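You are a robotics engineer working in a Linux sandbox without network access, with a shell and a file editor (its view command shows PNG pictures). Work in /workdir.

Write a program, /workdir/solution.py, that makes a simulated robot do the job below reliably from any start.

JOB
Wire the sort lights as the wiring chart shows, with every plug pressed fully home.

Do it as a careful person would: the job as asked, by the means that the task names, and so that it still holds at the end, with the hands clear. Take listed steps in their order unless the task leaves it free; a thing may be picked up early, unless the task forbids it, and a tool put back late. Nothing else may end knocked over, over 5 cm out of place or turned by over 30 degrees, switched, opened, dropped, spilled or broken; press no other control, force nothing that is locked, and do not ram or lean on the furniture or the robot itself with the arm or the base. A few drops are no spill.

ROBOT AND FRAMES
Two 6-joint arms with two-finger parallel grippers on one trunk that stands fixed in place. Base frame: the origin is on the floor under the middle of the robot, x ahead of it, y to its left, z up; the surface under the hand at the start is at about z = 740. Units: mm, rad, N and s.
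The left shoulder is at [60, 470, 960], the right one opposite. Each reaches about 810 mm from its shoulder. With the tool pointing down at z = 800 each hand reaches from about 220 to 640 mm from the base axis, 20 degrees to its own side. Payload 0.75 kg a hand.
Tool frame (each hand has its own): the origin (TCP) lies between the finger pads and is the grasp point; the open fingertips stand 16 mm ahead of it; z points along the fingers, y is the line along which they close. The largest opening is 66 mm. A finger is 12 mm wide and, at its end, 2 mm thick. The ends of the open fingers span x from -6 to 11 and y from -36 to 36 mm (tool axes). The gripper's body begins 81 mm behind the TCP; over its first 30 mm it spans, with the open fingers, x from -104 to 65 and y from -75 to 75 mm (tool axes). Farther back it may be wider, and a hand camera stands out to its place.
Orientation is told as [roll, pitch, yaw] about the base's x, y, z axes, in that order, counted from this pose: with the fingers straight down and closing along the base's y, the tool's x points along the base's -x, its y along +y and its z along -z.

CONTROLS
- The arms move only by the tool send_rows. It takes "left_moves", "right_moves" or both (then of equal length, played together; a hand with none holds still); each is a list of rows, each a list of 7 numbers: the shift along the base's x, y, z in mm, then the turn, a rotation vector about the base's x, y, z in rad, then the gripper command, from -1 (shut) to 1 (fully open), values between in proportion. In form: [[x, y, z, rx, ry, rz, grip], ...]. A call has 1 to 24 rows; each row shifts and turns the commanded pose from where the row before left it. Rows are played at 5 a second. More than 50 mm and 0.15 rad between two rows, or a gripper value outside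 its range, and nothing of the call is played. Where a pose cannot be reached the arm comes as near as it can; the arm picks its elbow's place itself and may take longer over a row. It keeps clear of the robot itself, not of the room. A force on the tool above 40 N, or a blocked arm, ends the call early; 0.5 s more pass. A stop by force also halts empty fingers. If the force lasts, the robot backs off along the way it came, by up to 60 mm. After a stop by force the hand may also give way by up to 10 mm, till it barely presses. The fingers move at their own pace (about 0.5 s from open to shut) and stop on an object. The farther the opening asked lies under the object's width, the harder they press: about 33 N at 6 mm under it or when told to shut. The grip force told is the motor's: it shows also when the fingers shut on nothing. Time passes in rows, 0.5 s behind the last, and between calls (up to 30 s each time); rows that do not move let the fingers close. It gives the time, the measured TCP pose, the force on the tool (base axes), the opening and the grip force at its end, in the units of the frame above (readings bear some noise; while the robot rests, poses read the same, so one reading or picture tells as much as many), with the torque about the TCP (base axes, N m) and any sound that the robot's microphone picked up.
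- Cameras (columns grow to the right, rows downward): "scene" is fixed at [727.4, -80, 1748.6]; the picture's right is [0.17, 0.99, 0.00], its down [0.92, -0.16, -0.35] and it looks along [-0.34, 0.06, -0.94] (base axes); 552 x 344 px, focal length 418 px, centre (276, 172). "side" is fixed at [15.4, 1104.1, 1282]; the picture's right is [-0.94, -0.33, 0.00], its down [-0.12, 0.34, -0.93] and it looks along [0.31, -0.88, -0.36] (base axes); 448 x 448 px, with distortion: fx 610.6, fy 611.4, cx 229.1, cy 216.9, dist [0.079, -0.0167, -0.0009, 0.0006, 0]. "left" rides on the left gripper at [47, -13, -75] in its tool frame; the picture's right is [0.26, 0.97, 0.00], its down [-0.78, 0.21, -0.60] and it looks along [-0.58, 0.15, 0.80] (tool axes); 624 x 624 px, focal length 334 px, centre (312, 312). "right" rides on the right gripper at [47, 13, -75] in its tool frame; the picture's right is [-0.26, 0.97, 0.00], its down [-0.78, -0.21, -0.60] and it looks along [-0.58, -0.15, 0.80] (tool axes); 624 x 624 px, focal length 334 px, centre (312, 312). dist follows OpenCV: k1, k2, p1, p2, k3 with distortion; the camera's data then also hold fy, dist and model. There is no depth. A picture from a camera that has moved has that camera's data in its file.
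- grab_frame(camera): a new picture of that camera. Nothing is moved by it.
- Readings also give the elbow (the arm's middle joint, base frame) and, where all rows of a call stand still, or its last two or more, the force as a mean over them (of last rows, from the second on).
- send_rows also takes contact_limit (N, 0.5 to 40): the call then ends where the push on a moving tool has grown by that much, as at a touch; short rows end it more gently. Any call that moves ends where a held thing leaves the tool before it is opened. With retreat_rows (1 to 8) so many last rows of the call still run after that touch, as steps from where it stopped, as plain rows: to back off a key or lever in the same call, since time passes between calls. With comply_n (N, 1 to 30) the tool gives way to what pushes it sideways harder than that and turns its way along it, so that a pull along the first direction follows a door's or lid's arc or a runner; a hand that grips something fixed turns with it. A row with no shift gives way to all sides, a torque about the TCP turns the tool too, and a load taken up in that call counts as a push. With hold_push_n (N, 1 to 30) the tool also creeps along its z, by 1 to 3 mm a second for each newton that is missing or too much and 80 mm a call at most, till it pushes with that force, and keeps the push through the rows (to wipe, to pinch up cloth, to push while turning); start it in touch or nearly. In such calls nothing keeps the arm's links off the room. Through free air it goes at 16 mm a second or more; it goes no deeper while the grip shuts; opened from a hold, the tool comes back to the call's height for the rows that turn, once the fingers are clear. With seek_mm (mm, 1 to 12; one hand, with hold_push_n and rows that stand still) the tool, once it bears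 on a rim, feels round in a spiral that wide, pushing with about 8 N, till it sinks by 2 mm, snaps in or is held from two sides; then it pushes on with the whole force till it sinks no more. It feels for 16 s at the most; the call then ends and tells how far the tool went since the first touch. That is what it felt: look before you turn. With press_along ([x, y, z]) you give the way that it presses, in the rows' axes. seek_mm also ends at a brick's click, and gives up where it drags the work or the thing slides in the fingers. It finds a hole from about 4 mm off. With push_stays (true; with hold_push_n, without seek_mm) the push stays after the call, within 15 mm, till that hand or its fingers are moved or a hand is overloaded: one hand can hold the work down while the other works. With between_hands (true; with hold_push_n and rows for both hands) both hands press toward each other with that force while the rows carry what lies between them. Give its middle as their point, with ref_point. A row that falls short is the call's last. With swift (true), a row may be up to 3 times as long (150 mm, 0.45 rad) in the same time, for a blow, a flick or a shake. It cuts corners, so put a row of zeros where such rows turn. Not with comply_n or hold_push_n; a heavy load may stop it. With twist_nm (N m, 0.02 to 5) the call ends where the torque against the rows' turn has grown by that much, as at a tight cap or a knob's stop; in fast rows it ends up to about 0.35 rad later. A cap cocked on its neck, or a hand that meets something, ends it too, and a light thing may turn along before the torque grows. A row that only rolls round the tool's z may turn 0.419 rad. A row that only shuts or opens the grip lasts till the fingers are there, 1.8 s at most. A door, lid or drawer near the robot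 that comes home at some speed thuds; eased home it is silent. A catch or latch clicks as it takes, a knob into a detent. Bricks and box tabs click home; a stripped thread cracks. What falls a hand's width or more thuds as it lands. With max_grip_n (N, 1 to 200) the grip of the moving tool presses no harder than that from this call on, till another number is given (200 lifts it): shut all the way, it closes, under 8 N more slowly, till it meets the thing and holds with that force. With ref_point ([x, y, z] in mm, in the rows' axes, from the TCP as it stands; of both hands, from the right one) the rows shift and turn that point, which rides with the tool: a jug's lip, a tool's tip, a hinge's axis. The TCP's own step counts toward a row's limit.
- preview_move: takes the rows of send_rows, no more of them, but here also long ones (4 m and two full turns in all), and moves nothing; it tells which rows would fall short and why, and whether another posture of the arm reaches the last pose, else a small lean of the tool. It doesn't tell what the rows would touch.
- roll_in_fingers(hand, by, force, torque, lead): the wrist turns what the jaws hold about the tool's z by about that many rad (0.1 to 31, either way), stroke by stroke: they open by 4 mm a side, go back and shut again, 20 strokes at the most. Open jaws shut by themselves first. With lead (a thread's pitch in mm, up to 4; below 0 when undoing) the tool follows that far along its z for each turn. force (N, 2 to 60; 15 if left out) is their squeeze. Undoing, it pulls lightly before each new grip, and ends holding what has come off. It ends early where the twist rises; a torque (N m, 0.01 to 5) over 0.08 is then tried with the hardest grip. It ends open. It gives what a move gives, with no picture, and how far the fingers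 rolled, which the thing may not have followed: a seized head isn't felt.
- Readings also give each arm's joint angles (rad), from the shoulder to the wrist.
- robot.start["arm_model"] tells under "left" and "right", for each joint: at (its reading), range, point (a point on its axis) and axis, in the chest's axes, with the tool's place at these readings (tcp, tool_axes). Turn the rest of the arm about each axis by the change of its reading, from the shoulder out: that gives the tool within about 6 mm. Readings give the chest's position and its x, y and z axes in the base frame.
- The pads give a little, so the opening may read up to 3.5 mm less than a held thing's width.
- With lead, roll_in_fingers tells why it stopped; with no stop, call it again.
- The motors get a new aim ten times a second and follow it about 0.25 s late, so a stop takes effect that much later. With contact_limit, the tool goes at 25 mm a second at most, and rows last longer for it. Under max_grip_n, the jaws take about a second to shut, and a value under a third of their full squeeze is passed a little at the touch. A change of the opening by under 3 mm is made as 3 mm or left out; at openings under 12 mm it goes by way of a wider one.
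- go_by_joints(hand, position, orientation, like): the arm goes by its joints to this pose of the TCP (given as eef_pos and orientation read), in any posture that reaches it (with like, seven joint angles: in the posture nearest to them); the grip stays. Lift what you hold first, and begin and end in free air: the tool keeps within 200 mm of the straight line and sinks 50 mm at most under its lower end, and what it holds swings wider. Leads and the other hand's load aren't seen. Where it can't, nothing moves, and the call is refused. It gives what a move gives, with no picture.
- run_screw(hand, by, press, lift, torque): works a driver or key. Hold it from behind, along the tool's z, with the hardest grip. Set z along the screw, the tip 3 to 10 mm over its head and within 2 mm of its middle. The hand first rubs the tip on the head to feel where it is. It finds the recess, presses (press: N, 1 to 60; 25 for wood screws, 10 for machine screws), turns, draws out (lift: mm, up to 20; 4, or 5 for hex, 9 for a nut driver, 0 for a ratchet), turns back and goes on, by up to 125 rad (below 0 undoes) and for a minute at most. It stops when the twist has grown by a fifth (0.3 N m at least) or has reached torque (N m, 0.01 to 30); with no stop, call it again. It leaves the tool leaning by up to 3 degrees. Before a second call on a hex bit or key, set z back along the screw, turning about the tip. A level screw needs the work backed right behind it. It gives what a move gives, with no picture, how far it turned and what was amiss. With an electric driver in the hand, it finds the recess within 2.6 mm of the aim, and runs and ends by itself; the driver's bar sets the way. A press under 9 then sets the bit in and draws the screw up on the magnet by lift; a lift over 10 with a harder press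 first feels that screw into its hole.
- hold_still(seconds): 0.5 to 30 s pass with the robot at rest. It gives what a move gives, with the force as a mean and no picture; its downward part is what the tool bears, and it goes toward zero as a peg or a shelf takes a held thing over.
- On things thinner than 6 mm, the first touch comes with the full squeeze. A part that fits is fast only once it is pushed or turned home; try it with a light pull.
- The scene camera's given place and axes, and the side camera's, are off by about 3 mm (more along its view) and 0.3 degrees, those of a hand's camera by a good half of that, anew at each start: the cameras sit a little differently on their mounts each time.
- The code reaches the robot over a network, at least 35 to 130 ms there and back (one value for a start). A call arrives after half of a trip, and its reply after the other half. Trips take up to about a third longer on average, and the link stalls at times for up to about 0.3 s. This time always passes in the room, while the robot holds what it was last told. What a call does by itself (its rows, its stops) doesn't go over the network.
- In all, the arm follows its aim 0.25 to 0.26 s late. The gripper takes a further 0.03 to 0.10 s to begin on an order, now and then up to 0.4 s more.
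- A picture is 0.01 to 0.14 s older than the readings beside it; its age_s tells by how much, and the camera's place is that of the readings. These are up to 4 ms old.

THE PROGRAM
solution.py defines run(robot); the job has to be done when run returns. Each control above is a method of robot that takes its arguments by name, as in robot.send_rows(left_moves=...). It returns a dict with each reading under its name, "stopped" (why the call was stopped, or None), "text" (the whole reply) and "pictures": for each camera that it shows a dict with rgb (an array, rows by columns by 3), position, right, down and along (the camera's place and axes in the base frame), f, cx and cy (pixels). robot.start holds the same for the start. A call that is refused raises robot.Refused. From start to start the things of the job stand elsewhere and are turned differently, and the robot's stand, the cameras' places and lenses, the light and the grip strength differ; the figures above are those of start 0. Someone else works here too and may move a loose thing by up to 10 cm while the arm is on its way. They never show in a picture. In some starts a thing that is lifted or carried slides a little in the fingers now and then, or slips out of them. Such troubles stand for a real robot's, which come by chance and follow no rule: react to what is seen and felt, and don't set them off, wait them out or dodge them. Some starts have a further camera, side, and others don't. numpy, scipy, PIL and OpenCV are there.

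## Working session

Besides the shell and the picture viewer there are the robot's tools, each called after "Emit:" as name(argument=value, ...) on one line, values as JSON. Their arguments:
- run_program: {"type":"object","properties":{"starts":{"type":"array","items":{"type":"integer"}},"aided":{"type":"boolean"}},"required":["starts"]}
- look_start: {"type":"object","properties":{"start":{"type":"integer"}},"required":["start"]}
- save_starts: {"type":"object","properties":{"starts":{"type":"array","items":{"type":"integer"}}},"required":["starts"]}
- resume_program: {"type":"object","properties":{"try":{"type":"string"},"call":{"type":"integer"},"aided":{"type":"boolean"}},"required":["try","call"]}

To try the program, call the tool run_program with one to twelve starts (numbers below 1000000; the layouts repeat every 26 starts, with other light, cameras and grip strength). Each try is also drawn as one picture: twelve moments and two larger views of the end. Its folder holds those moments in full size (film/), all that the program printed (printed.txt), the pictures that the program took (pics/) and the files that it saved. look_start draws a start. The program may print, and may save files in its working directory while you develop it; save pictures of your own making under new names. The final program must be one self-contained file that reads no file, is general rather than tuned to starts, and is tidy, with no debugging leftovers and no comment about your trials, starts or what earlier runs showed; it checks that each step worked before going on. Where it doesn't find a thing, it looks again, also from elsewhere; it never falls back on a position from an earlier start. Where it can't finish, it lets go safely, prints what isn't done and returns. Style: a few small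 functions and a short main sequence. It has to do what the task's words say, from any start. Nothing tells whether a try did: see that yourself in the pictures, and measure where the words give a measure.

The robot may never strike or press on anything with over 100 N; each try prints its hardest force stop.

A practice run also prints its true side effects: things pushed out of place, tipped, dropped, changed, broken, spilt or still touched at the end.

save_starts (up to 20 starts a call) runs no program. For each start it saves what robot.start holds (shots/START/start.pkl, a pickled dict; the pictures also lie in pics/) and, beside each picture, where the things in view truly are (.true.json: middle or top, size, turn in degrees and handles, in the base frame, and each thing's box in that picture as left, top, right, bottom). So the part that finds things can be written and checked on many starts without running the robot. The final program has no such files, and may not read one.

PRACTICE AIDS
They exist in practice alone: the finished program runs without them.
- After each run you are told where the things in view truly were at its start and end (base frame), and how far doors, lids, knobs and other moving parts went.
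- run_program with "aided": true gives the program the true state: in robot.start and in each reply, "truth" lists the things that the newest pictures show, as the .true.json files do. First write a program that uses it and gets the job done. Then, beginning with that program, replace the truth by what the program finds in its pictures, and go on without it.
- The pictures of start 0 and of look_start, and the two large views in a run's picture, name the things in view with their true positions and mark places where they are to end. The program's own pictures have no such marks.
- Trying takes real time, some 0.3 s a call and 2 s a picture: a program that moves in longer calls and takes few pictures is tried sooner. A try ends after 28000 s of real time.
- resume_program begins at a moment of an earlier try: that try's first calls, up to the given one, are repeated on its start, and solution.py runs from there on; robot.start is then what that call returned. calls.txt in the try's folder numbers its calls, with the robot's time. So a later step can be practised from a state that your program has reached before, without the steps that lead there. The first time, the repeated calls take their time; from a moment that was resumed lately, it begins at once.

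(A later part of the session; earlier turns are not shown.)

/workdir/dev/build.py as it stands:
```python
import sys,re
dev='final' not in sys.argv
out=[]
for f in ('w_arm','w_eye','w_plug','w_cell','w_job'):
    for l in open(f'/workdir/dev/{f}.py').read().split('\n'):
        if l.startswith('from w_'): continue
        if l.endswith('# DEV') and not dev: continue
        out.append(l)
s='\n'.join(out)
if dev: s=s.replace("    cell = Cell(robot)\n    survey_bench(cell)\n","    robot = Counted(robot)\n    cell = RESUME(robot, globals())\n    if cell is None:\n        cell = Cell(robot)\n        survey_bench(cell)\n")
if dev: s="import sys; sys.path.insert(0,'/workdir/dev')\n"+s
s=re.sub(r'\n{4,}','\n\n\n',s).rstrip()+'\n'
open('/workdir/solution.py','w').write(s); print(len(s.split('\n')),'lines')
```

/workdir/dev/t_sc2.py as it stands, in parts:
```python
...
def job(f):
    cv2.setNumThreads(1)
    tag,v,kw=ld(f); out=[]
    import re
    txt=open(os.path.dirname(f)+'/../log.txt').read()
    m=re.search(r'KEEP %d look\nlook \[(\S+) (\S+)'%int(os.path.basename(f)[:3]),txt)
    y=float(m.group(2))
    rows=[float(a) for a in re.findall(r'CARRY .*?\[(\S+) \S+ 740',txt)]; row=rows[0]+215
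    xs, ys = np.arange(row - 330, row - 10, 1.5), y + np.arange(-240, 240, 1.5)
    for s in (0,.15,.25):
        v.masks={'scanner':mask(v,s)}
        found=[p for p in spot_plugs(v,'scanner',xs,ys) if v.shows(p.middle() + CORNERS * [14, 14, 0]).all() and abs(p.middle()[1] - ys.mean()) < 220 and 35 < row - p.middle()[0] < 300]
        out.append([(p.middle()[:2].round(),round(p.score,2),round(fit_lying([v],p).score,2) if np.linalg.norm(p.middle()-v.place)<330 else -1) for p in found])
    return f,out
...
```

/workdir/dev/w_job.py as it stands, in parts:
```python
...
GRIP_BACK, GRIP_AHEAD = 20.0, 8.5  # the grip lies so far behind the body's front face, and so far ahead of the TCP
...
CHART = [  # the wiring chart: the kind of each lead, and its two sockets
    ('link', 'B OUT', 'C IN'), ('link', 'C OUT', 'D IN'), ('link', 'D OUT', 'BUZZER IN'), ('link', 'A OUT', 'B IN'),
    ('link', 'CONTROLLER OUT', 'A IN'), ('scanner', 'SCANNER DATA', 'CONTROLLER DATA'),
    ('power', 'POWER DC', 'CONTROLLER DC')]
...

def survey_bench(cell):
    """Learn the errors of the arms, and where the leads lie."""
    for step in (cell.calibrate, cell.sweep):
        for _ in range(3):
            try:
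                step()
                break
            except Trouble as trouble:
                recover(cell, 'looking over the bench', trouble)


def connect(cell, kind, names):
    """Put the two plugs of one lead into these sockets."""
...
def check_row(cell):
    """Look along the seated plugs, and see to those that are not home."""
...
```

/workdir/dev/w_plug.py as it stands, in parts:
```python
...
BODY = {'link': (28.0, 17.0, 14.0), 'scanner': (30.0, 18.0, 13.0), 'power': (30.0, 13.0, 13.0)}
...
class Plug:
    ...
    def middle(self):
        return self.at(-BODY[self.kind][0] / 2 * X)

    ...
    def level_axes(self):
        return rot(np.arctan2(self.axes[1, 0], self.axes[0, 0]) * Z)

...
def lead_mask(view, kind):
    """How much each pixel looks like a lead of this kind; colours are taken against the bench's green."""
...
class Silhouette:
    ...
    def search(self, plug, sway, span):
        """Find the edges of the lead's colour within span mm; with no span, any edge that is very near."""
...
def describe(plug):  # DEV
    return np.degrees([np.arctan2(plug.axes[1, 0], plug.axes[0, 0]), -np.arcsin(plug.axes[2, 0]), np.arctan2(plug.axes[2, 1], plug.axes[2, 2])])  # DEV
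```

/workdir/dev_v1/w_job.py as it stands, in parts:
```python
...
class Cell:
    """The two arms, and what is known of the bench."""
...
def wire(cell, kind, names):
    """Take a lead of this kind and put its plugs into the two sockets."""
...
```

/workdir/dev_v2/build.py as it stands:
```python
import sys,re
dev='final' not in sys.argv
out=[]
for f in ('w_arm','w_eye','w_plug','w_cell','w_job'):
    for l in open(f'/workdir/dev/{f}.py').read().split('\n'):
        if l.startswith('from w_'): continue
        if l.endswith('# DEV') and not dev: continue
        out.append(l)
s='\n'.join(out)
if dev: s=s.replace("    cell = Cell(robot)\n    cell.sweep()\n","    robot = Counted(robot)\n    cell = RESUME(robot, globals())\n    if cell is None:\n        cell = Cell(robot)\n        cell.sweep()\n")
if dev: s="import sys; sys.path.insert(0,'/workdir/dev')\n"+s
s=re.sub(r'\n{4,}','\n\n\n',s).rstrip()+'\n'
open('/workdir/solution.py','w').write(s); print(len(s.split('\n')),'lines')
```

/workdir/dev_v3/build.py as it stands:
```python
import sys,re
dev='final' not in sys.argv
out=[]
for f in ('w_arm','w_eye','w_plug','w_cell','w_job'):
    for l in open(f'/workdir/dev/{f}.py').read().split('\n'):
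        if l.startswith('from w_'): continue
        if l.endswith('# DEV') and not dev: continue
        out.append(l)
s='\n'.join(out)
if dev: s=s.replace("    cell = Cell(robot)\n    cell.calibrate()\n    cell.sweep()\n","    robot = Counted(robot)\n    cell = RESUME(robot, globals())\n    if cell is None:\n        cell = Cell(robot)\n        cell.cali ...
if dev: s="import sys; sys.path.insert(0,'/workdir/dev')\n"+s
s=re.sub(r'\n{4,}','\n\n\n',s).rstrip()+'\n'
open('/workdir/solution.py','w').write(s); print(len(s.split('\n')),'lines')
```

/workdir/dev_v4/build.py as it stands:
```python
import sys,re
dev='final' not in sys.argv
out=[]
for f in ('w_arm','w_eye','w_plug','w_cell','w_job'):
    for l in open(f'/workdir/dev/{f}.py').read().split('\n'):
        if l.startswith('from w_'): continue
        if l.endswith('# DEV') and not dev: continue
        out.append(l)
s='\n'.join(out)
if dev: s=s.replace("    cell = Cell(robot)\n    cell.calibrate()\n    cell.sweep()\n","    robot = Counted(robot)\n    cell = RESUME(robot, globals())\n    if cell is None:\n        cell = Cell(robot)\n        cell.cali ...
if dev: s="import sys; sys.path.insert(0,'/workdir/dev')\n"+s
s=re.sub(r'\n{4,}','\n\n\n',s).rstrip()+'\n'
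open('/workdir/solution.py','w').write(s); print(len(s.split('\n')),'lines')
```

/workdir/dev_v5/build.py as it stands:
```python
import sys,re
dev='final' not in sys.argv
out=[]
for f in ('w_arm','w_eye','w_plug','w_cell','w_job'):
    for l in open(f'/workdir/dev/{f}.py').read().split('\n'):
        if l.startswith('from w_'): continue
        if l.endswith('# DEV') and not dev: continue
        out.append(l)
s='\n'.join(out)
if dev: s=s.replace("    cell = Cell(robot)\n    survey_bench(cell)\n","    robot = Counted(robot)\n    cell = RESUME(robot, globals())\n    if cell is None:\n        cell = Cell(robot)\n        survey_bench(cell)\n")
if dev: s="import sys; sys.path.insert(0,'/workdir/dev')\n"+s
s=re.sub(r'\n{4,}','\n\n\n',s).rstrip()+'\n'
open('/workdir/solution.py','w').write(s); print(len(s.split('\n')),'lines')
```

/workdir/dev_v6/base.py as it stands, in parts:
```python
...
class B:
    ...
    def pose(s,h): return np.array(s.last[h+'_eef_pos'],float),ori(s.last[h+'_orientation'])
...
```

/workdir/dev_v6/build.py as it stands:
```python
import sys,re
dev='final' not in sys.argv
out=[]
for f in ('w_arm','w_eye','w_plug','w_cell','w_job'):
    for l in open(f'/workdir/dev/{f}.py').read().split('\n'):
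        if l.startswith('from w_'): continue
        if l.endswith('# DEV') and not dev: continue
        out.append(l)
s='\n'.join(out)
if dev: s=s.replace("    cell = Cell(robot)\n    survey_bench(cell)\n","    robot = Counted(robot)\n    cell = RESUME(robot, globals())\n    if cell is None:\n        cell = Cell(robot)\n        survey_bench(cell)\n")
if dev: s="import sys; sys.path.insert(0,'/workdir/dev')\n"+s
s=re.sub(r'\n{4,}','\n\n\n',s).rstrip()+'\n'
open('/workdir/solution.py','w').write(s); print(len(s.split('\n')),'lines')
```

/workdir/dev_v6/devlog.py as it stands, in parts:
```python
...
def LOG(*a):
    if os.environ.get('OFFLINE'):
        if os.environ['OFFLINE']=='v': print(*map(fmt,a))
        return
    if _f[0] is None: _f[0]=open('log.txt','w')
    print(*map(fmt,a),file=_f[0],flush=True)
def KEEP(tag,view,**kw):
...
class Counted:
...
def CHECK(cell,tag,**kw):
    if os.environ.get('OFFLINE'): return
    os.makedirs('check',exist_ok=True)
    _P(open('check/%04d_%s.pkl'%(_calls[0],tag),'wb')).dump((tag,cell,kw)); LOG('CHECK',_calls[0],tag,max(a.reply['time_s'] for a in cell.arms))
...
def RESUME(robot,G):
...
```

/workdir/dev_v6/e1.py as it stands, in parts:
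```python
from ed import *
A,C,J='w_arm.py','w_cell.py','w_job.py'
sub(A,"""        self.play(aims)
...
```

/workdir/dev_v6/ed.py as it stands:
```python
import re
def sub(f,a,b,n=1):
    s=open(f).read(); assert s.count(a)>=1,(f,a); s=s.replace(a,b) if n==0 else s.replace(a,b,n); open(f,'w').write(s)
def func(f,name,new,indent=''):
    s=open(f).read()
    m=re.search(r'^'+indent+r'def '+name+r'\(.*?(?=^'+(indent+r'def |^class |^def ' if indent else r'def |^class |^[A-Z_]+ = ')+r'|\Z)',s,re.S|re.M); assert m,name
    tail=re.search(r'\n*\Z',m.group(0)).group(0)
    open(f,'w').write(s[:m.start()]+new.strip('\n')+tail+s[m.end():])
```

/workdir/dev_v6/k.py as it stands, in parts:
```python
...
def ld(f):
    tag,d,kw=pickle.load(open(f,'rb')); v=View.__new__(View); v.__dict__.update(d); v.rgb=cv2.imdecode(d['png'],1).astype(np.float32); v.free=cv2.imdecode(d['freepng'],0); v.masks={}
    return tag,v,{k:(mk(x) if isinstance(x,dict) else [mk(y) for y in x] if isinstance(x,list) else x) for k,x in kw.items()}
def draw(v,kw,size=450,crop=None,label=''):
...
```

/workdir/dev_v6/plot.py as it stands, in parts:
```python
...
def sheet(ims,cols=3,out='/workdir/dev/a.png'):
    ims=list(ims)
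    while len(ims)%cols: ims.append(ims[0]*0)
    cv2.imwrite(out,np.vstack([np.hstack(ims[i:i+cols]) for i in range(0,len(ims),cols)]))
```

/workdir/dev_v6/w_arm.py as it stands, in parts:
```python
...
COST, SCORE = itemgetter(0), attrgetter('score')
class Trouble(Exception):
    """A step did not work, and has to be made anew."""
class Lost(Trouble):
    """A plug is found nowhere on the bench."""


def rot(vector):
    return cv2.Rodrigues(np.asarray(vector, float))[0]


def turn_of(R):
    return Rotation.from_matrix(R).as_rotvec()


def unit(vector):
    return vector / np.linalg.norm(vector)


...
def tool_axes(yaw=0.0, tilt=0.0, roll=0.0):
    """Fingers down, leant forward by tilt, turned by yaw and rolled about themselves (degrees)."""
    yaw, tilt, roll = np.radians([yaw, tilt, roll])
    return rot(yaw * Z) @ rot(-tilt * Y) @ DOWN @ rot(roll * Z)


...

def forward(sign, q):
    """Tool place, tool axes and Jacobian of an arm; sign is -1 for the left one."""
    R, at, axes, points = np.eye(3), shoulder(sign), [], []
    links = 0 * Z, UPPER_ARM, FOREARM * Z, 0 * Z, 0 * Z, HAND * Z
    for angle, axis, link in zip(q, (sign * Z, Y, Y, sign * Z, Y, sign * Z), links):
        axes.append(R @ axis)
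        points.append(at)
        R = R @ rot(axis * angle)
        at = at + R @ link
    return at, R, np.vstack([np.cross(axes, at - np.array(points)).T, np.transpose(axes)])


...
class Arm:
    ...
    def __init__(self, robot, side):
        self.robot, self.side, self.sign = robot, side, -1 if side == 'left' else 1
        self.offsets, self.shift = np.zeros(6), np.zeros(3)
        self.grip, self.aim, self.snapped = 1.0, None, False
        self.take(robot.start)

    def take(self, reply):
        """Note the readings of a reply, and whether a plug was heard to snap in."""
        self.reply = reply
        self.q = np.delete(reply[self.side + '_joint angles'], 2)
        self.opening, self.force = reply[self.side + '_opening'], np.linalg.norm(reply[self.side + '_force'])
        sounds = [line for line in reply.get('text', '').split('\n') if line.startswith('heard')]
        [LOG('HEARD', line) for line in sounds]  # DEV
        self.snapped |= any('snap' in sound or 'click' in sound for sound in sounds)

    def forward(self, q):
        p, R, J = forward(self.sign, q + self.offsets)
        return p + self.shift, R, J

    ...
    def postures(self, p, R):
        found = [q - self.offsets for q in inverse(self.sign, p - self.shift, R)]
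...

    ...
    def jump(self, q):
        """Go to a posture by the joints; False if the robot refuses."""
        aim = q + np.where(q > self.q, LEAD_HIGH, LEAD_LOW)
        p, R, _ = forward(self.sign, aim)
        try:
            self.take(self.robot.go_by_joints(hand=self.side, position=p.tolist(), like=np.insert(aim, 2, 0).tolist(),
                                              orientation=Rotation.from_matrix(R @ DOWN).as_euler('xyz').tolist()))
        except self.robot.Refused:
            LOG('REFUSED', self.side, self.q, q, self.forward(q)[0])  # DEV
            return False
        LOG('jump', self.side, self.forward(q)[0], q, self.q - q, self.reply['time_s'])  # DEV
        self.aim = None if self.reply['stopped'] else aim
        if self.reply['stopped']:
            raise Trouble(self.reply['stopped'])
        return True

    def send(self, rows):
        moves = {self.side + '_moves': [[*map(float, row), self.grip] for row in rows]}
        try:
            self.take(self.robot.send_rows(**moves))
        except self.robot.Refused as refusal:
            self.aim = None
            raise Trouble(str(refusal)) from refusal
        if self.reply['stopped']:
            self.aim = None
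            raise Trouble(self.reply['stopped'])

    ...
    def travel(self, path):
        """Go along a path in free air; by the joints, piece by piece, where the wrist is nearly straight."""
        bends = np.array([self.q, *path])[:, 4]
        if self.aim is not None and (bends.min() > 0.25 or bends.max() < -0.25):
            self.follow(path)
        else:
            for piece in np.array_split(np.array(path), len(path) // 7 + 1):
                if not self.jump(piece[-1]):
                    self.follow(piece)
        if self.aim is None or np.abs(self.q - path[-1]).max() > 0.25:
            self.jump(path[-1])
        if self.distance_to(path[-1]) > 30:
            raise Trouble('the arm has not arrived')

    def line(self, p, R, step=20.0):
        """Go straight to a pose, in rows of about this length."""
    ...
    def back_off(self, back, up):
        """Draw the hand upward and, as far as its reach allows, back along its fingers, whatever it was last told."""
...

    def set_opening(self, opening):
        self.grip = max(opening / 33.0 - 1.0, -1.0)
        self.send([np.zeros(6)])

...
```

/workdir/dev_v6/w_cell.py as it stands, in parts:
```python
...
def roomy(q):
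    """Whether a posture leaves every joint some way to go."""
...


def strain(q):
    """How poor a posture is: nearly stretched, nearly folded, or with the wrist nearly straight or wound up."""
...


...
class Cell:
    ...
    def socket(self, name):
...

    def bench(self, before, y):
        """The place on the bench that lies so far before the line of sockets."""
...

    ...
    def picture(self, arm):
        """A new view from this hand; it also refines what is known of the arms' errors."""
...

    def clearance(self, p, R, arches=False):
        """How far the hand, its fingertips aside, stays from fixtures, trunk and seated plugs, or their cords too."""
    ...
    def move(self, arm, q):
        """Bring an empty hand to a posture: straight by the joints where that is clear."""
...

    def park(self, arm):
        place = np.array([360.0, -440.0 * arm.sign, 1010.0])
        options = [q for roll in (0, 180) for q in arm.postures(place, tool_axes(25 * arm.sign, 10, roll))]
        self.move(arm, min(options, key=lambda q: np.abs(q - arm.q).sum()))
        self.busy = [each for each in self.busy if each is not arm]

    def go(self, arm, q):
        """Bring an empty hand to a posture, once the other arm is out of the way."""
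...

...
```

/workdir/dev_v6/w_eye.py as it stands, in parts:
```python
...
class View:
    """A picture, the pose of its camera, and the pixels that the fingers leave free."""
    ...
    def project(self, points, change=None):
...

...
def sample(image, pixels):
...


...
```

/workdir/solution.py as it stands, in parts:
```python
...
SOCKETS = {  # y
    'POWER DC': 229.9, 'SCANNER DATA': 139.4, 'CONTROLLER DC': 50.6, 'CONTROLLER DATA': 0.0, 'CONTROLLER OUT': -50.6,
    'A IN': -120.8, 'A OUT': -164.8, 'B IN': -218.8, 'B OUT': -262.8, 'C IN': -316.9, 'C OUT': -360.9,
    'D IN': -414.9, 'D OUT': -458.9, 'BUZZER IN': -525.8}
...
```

```bash
cd /workdir/dev; cat > t_cr.py <<'EOF'
from k import *
import re
out=[]
for f in sorted(glob.glob('/workdir/runs/03[02]*/keep/*near.pkl')+glob.glob('/workdir/runs/02[3-7]*/keep/*near.pkl')):
    try: tag,v,kw=ld(f)
    except Exception as e: continue
    p=kw['plug']; p.view=v
    if v.bench is None or p.score<.45: continue
    txt=open(os.path.dirname(f)+'/../log.txt').read()
    row=[float(a) for a in re.findall(r'CARRY .*?\[(\S+) \S+ 740',txt)]
    if not row: continue
    row=row[0]+215
    m=lead_mask(v,'link')
    sides=[]
    for k in (1,-1):
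        pts=np.array([(a - GRIP_BACK, k * (BODY[p.kind][1] / 2 + b), 0) for a in range(-12, 13, 2) for b in (4,6,8,10)])
        sides.append(sample(m,v.project(p.middle()+(pts+15*X)@p.level_axes().T)).mean())
    after=txt[txt.index('KEEP %d near'%int(os.path.basename(f)[:3])):]
    after=after[:after.index('CHECK',after.index('step')-12) if 'step' in after else None]
    pk=re.search(r'picked (\S+)',after); tr=re.search(r'TROUBLE (.{0,50})',after)
    out.append((max(sides),row-p.middle()[0],p.middle()[2],describe(p)[1],p.kind,f,pk and pk.group(1),tr and tr.group(1)))
pickle.dump(out,open('/tmp/cr.pkl','wb'))
print(len(out))
for o in sorted(out,key=lambda o:-o[0])[:45]: print('%.2f d%.0f z%.0f pitch%.0f'%o[:4],o[4],o[5][14:],o[6],o[7])
print('near row'); 
for o in sorted(out,key=lambda o:o[1])[:25]: print('%.2f d%.0f z%.0f pitch%.0f'%o[:4],o[4],o[5][14:],o[6],o[7])
EOF
python3 t_cr.py
```

```text
766
0.78 d123 z748 pitch-8 link 027_start23/keep/053_near.pkl None the arm has not arrived
0.75 d102 z754 pitch23 link 027_start19/keep/031_near.pkl 15.90 None
0.75 d123 z747 pitch-7 link 027_start23/keep/061_near.pkl None the arm has not arrived
0.73 d123 z747 pitch-6 link 027_start23/keep/067_near.pkl 15.90 None
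0.66 d123 z747 pitch-8 link 027_start23/keep/051_near.pkl None the arm has not arrived
0.65 d124 z748 pitch-6 link 027_start23/keep/047_near.pkl None the arm has not arrived
0.60 d127 z748 pitch-4 link 027_start23/keep/041_near.pkl None the arm has not arrived
0.60 d127 z749 pitch-4 link 027_start23/keep/037_near.pkl None the arm has not arrived
0.60 d130 z748 pitch-4 link 027_start23/keep/031_near.pkl None the arm has not arrived
0.57 d104 z747 pitch0 link 027_start23/keep/043_near.pkl None the arm has not arrived
0.55 d106 z748 pitch3 link 027_start23/keep/033_near.pkl None the arm has not arrived
0.52 d103 z747 pitch1 link 027_start23/keep/045_near.pkl None the arm has not arrived
0.49 d101 z748 pitch1 link 027_start23/keep/049_near.pkl None the arm has not arrived
0.44 d105 z747 pitch2 link 027_start23/keep/035_near.pkl None the arm has not arrived
0.41 d131 z748 pitch-4 link 027_start23/keep/027_near.pkl None the arm has not arrived
0.40 d105 z747 pitch0 link 027_start23/keep/039_near.pkl None the arm has not arrived
0.40 d175 z748 pitch-3 link 027_start22/keep/029_near.pkl 16.40 None
0.36 d44 z762 pitch48 link 026_start12/keep/065_near.pkl 13.00 None
0.36 d179 z747 pitch-4 scanner 024_start13/keep/115_near.pkl 17.00 None
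0.36 d100 z748 pitch2 link 027_start23/keep/059_near.pkl None the arm has not arrived
0.35 d100 z749 pitch2 link 027_start23/keep/065_near.pkl None the arm has not arrived
0.32 d106 z747 pitch1 link 027_start23/keep/029_near.pkl None the arm has not arrived
0.31 d100 z747 pitch1 link 027_start23/keep/063_near.pkl None the arm has not arrived
0.31 d101 z747 pitch1 link 027_start23/keep/055_near.pkl None the arm has not arrived
0.30 d82 z748 pitch4 scanner 024_start13/keep/137_near.pkl 17.00 in press stopped in row 2 (left hand): the held th
0.29 d101 z748 pitch2 link 027_start23/keep/057_near.pkl None the arm has not arrived
0.25 d69 z764 pitch46 link 032_start64/keep/066_near.pkl 16.30 holding the plug does not find the socket BUZZER I
0.25 d122 z746 pitch-3 link 026_start12/keep/045_near.pkl 15.90 None
0.25 d105 z752 pitch10 link 027_start23/keep/020_near.pkl 12.80 holding this hand cannot bring the plug to its soc
0.23 d79 z754 pitch17 scanner 024_start13/keep/131_near.pkl None no straight way
0.22 d162 z750 pitch5 link 030_start52/keep/015_near.pkl 16.10 None
0.22 d216 z755 pitch19 link 024_start4/keep/042_near.pkl 13.00 holding this hand cannot bring the plug to its soc
0.22 d58 z752 pitch-14 scanner 027_start19/keep/069_near.pkl None stopped in row 3 (left hand): the force on the too
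0.21 d55 z761 pitch45 link 024_start4/keep/069_near.pkl 16.00 holding this hand cannot bring the plug to its soc
0.17 d79 z749 pitch-1 link 030_start56/keep/092_near.pkl 15.90 None
0.10 d85 z750 pitch7 link 024_start13/keep/149_near.pkl 15.70 None
0.08 d129 z748 pitch2 link 032_start64/keep/059_near.pkl 15.80 None
0.04 d108 z755 pitch19 link 032_start86/keep/043_near.pkl 12.90 None
0.04 d99 z751 pitch1 link 032_start64/keep/052_near.pkl 20.60 holding this hand cannot bring the plug to its soc
0.02 d132 z749 pitch2 power 027_start18/keep/137_near.pkl None the arm has not arrived
0.02 d219 z752 pitch-5 link 027_start51/keep/070_near.pkl 15.90 holding this hand cannot bring the plug to its soc
0.02 d170 z751 pitch6 scanner 027_start33/keep/104_near.pkl 16.80 None
0.02 d161 z751 pitch-6 scanner 024_start7/keep/065_near.pkl 11.90 holding this hand cannot bring the plug to its soc
0.01 d148 z747 pitch1 power 027_start18/keep/094_near.pkl None the arm has not arrived
0.01 d178 z750 pitch6 link 030_start56/keep/127_near.pkl 15.80 None
near row
0.36 d44 z762 pitch48 link 026_start12/keep/065_near.pkl 13.00 None
0.00 d55 z751 pitch24 scanner 030_start53/keep/082_near.pkl 17.10 holding the arm has not arrived 16.70
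0.21 d55 z761 pitch45 link 024_start4/keep/069_near.pkl 16.00 holding this hand cannot bring the plug to its soc
0.22 d58 z752 pitch-14 scanner 027_start19/keep/069_near.pkl None stopped in row 3 (left hand): the force on the too
0.00 d58 z749 pitch5 link 024_start6/keep/063_near.pkl 15.80 holding this hand cannot bring the plug to its soc
0.00 d59 z760 pitch37 link 032_start64/keep/072_near.pkl 16.20 None
0.00 d61 z761 pitch57 power 027_start21/keep/101_near.pkl 12.00 None
0.00 d61 z751 pitch13 link 024_start25/keep/049_near.pkl 15.80 None
0.00 d66 z747 pitch2 scanner 030_start61/keep/093_near.pkl 16.70 None
0.25 d69 z764 pitch46 link 032_start64/keep/066_near.pkl 16.30 holding the plug does not find the socket BUZZER I
0.00 d71 z761 pitch33 link 024_start13/keep/156_near.pkl 19.50 the fingers do not hold the plug
0.00 d71 z759 pitch37 link 032_start62/keep/022_near.pkl 15.80 None
0.00 d72 z758 pitch31 link 024_start13/keep/154_near.pkl 20.10 the fingers do not hold the plug
0.00 d72 z750 pitch-0 link 027_start22/keep/079_near.pkl 16.00 None
0.00 d72 z761 pitch33 link 024_start13/keep/158_near.pkl 15.90 None
0.00 d72 z747 pitch-1 link 024_start13/keep/015_near.pkl 15.80 None
0.00 d72 z748 pitch-1 link 024_start4/keep/078_near.pkl 15.80 None
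0.00 d73 z753 pitch14 scanner 024_start9/keep/108_near.pkl 11.80 holding this hand cannot bring the plug to its soc
0.00 d73 z749 pitch-1 link 030_start57/keep/064_near.pkl 15.80 None
0.00 d75 z757 pitch33 link 027_start51/keep/030_near.pkl 15.70 None
0.01 d76 z756 pitch34 power 024_start8/keep/182_near.pkl 12.00 None
0.00 d76 z746 pitch-2 link 027_start51/keep/015_near.pkl 15.70 None
0.00 d76 z746 pitch1 power 030_start53/keep/096_near.pkl 11.80 None
0.00 d76 z747 pitch-1 link 030_start54/keep/068_near.pkl 16.00 None
0.00 d77 z746 pitch5 link 032_start82/keep/066_near.pkl 15.90 holding the plug does not find the socket A OUT 15
```

```bash
cd /workdir/dev; cat > t_v.py <<'EOF'
from k import *
ims=[]
for n in '026_start12/keep/065 024_start13/keep/137 024_start13/keep/131 032_start64/keep/066 024_start4/keep/069 027_start19/keep/069 030_start56/keep/092 027_start19/keep/031 026_start12/keep/045 027_start23/keep/020 024_start13/keep/149 032_start86/keep/043'.split():
    tag,v,kw=ld('/workdir/runs/'+n+'_near.pkl'); kw.pop('before'); ims.append(draw(v,kw,420,(90,20,440),n))
sheet(ims,4)
EOF
python3 t_v.py
```

```text
(no output)
```

View /workdir/dev/a.png

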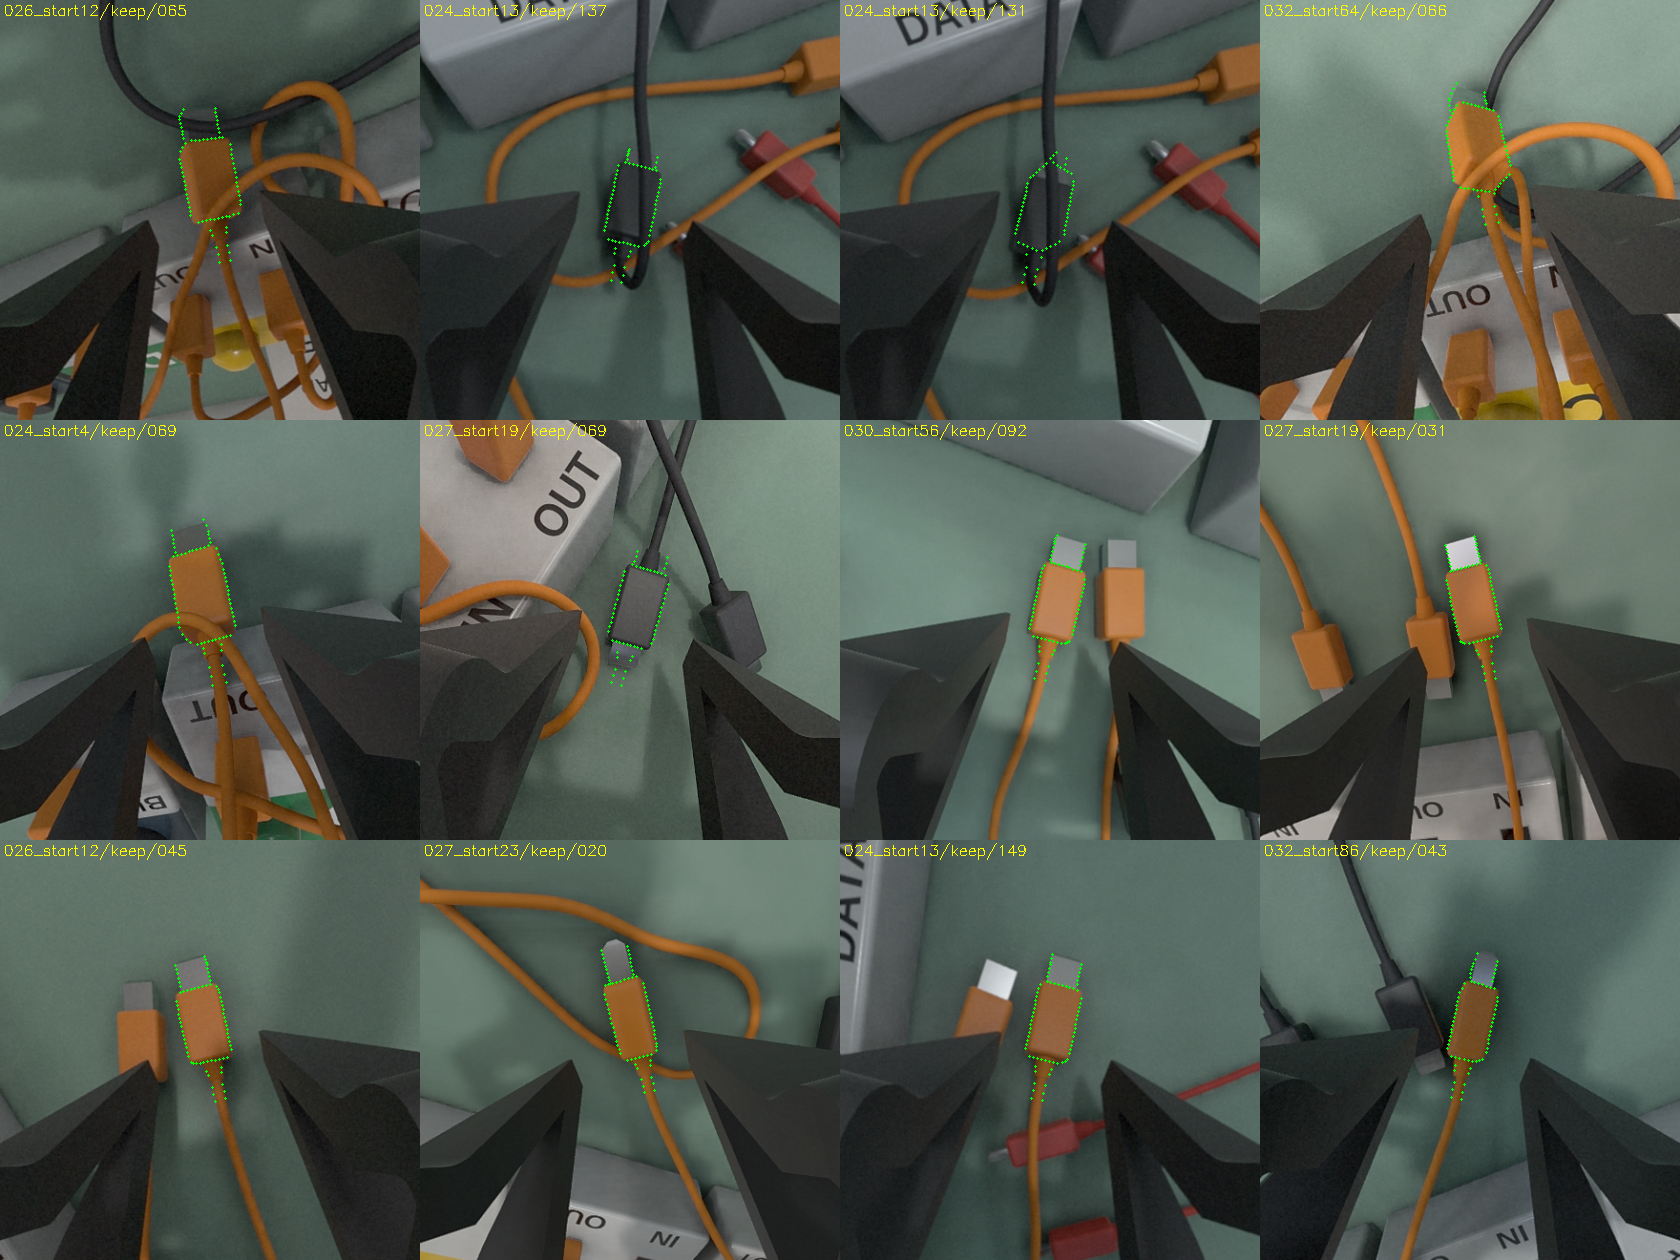

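```bash
cd /workdir; cat > dev/after.py <<'EOF'
import cv2
L,Rr=cell.arms
def snap(n,arm): 
    v=View(cell.robot.grab_frame(camera=arm.side)['pictures'][arm.side],arm.side,arm.opening); KEEP('dbg',v)
snap(0,Rr)
target=Rr.pose()[0]+np.array([20,0,0])
mount=cell.eyes['left']
best=[]
for yaw,tilt,roll in itertools.product(range(-130,-20,10),range(10,100,10),(0,180)):
    R=tool_axes(yaw,tilt,roll); sight=R@unit(np.array([-0.35,0.06,1]))
    for dist in (230,):
        p=target-dist*sight-R@mount.place
        for q in L.postures(p,R):
            if roomy(q) and cell.clearance(p,R,True)>25 and p[1]>target[1]+120: best.append((abs(sight[2]+.15)+.1*strain(q),yaw,tilt,roll,q))
best.sort(key=COST); print([b[:4] for b in best[:5]])
cell.move(L,best[0][4]); snap(1,L)
b=min(best,key=lambda b:b[0]-0.02*abs(b[1]-best[0][1])); cell.move(L,b[4]); snap(2,L)
END=1
EOF
echo "032_start64 717" > dev/resume.txt; rm -f dev/record; python3 dev/build.py; ls runs/032_start64/check/0717*; sed -n 715,719p runs/032_start64/calls.txt
```

```text
1687 lines
runs/032_start64/check/0717_step.pkl
715 830.3 s send_rows
716 831.9 s go_by_joints
717 832.7 s send_rows
718 834.2 s go_by_joints
719 835.0 s send_rows
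```

Emit:
resume_program(try="032_start64", call=715)

```text
start 64: the program ran to its end; ended at 839 s after 5 calls; force stops 0; side effects: none; picture: runs/033_start64/film.png
truly, at the start (base frame, mm): power lead middle [332.0, 242.0, 743.0]; power plug middle [429.0, 283.0, 746.0], turned -82.0 degrees; power plug middle [436.0, 231.0, 746.0], turned -82.0 degrees; scanner lead middle [312.0, 8.0, 745.0]; scanner plug middle [410.0, 45.0, 746.0], turned -83.0 degrees; scanner plug middle [416.0, -7.0, 746.0], turned -84.0 degrees; link lead middle [322.0, 373.0, 743.0]; link plug middle [427.0, 396.0, 747.0], turned -92.0 degrees; link plug middle [425.0, 344.0, 747.0], turned -92.0 degrees; link lead middle [333.0, 117.0, 743.0]; link plug middle [416.0, 185.0, 747.0], turned -65.0 degrees; link plug middle [438.0, 138.0, 747.0], turned -65.0 degrees; link lead middle [320.0, -58.0, 744.0]; link plug middle [426.0, -61.0, 747.0], turned -107.0 degrees; link plug middle [414.0, -112.0, 747.0], turned -105.0 degrees; link lead middle [280.0, -201.0, 743.0]
truly, at the end (base frame, mm): power lead middle [332.0, 242.0, 743.0]; power plug middle [429.0, 283.0, 746.0], turned -82.0 degrees; power plug middle [436.0, 231.0, 746.0], turned -82.0 degrees; scanner lead middle [402.0, -58.0, 744.0]; scanner plug middle [395.0, 36.0, 747.0], turned -163.0 degrees; scanner plug middle [423.0, 41.0, 747.0], turned 159.0 degrees; link lead middle [322.0, 373.0, 743.0]; link plug middle [427.0, 396.0, 747.0], turned -92.0 degrees; link plug middle [425.0, 344.0, 747.0], turned -92.0 degrees; link lead middle [333.0, 117.0, 743.0]; link plug middle [416.0, 185.0, 747.0], turned -65.0 degrees; link plug middle [438.0, 138.0, 747.0], turned -65.0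 degrees; link lead middle [513.0, -105.0, 778.0]; link plug middle [407.0, -59.0, 750.0], turned 69.0 degrees; link plug middle [555.0, -70.0, 794.0], turned 90.0 degrees; link lead middle [486.0, -172.0, 781.0]
[(np.float64(0.035540031168990543), -80, 60, 0), (np.float64(0.035540031168990543), -80, 60, 0), (np.float64(0.13762910769819736), -80, 70, 0), (np.float64(0.13762910769819736), -80, 70, 0), (np.float64(0.2401076219956838), -70, 60, 0)]
```

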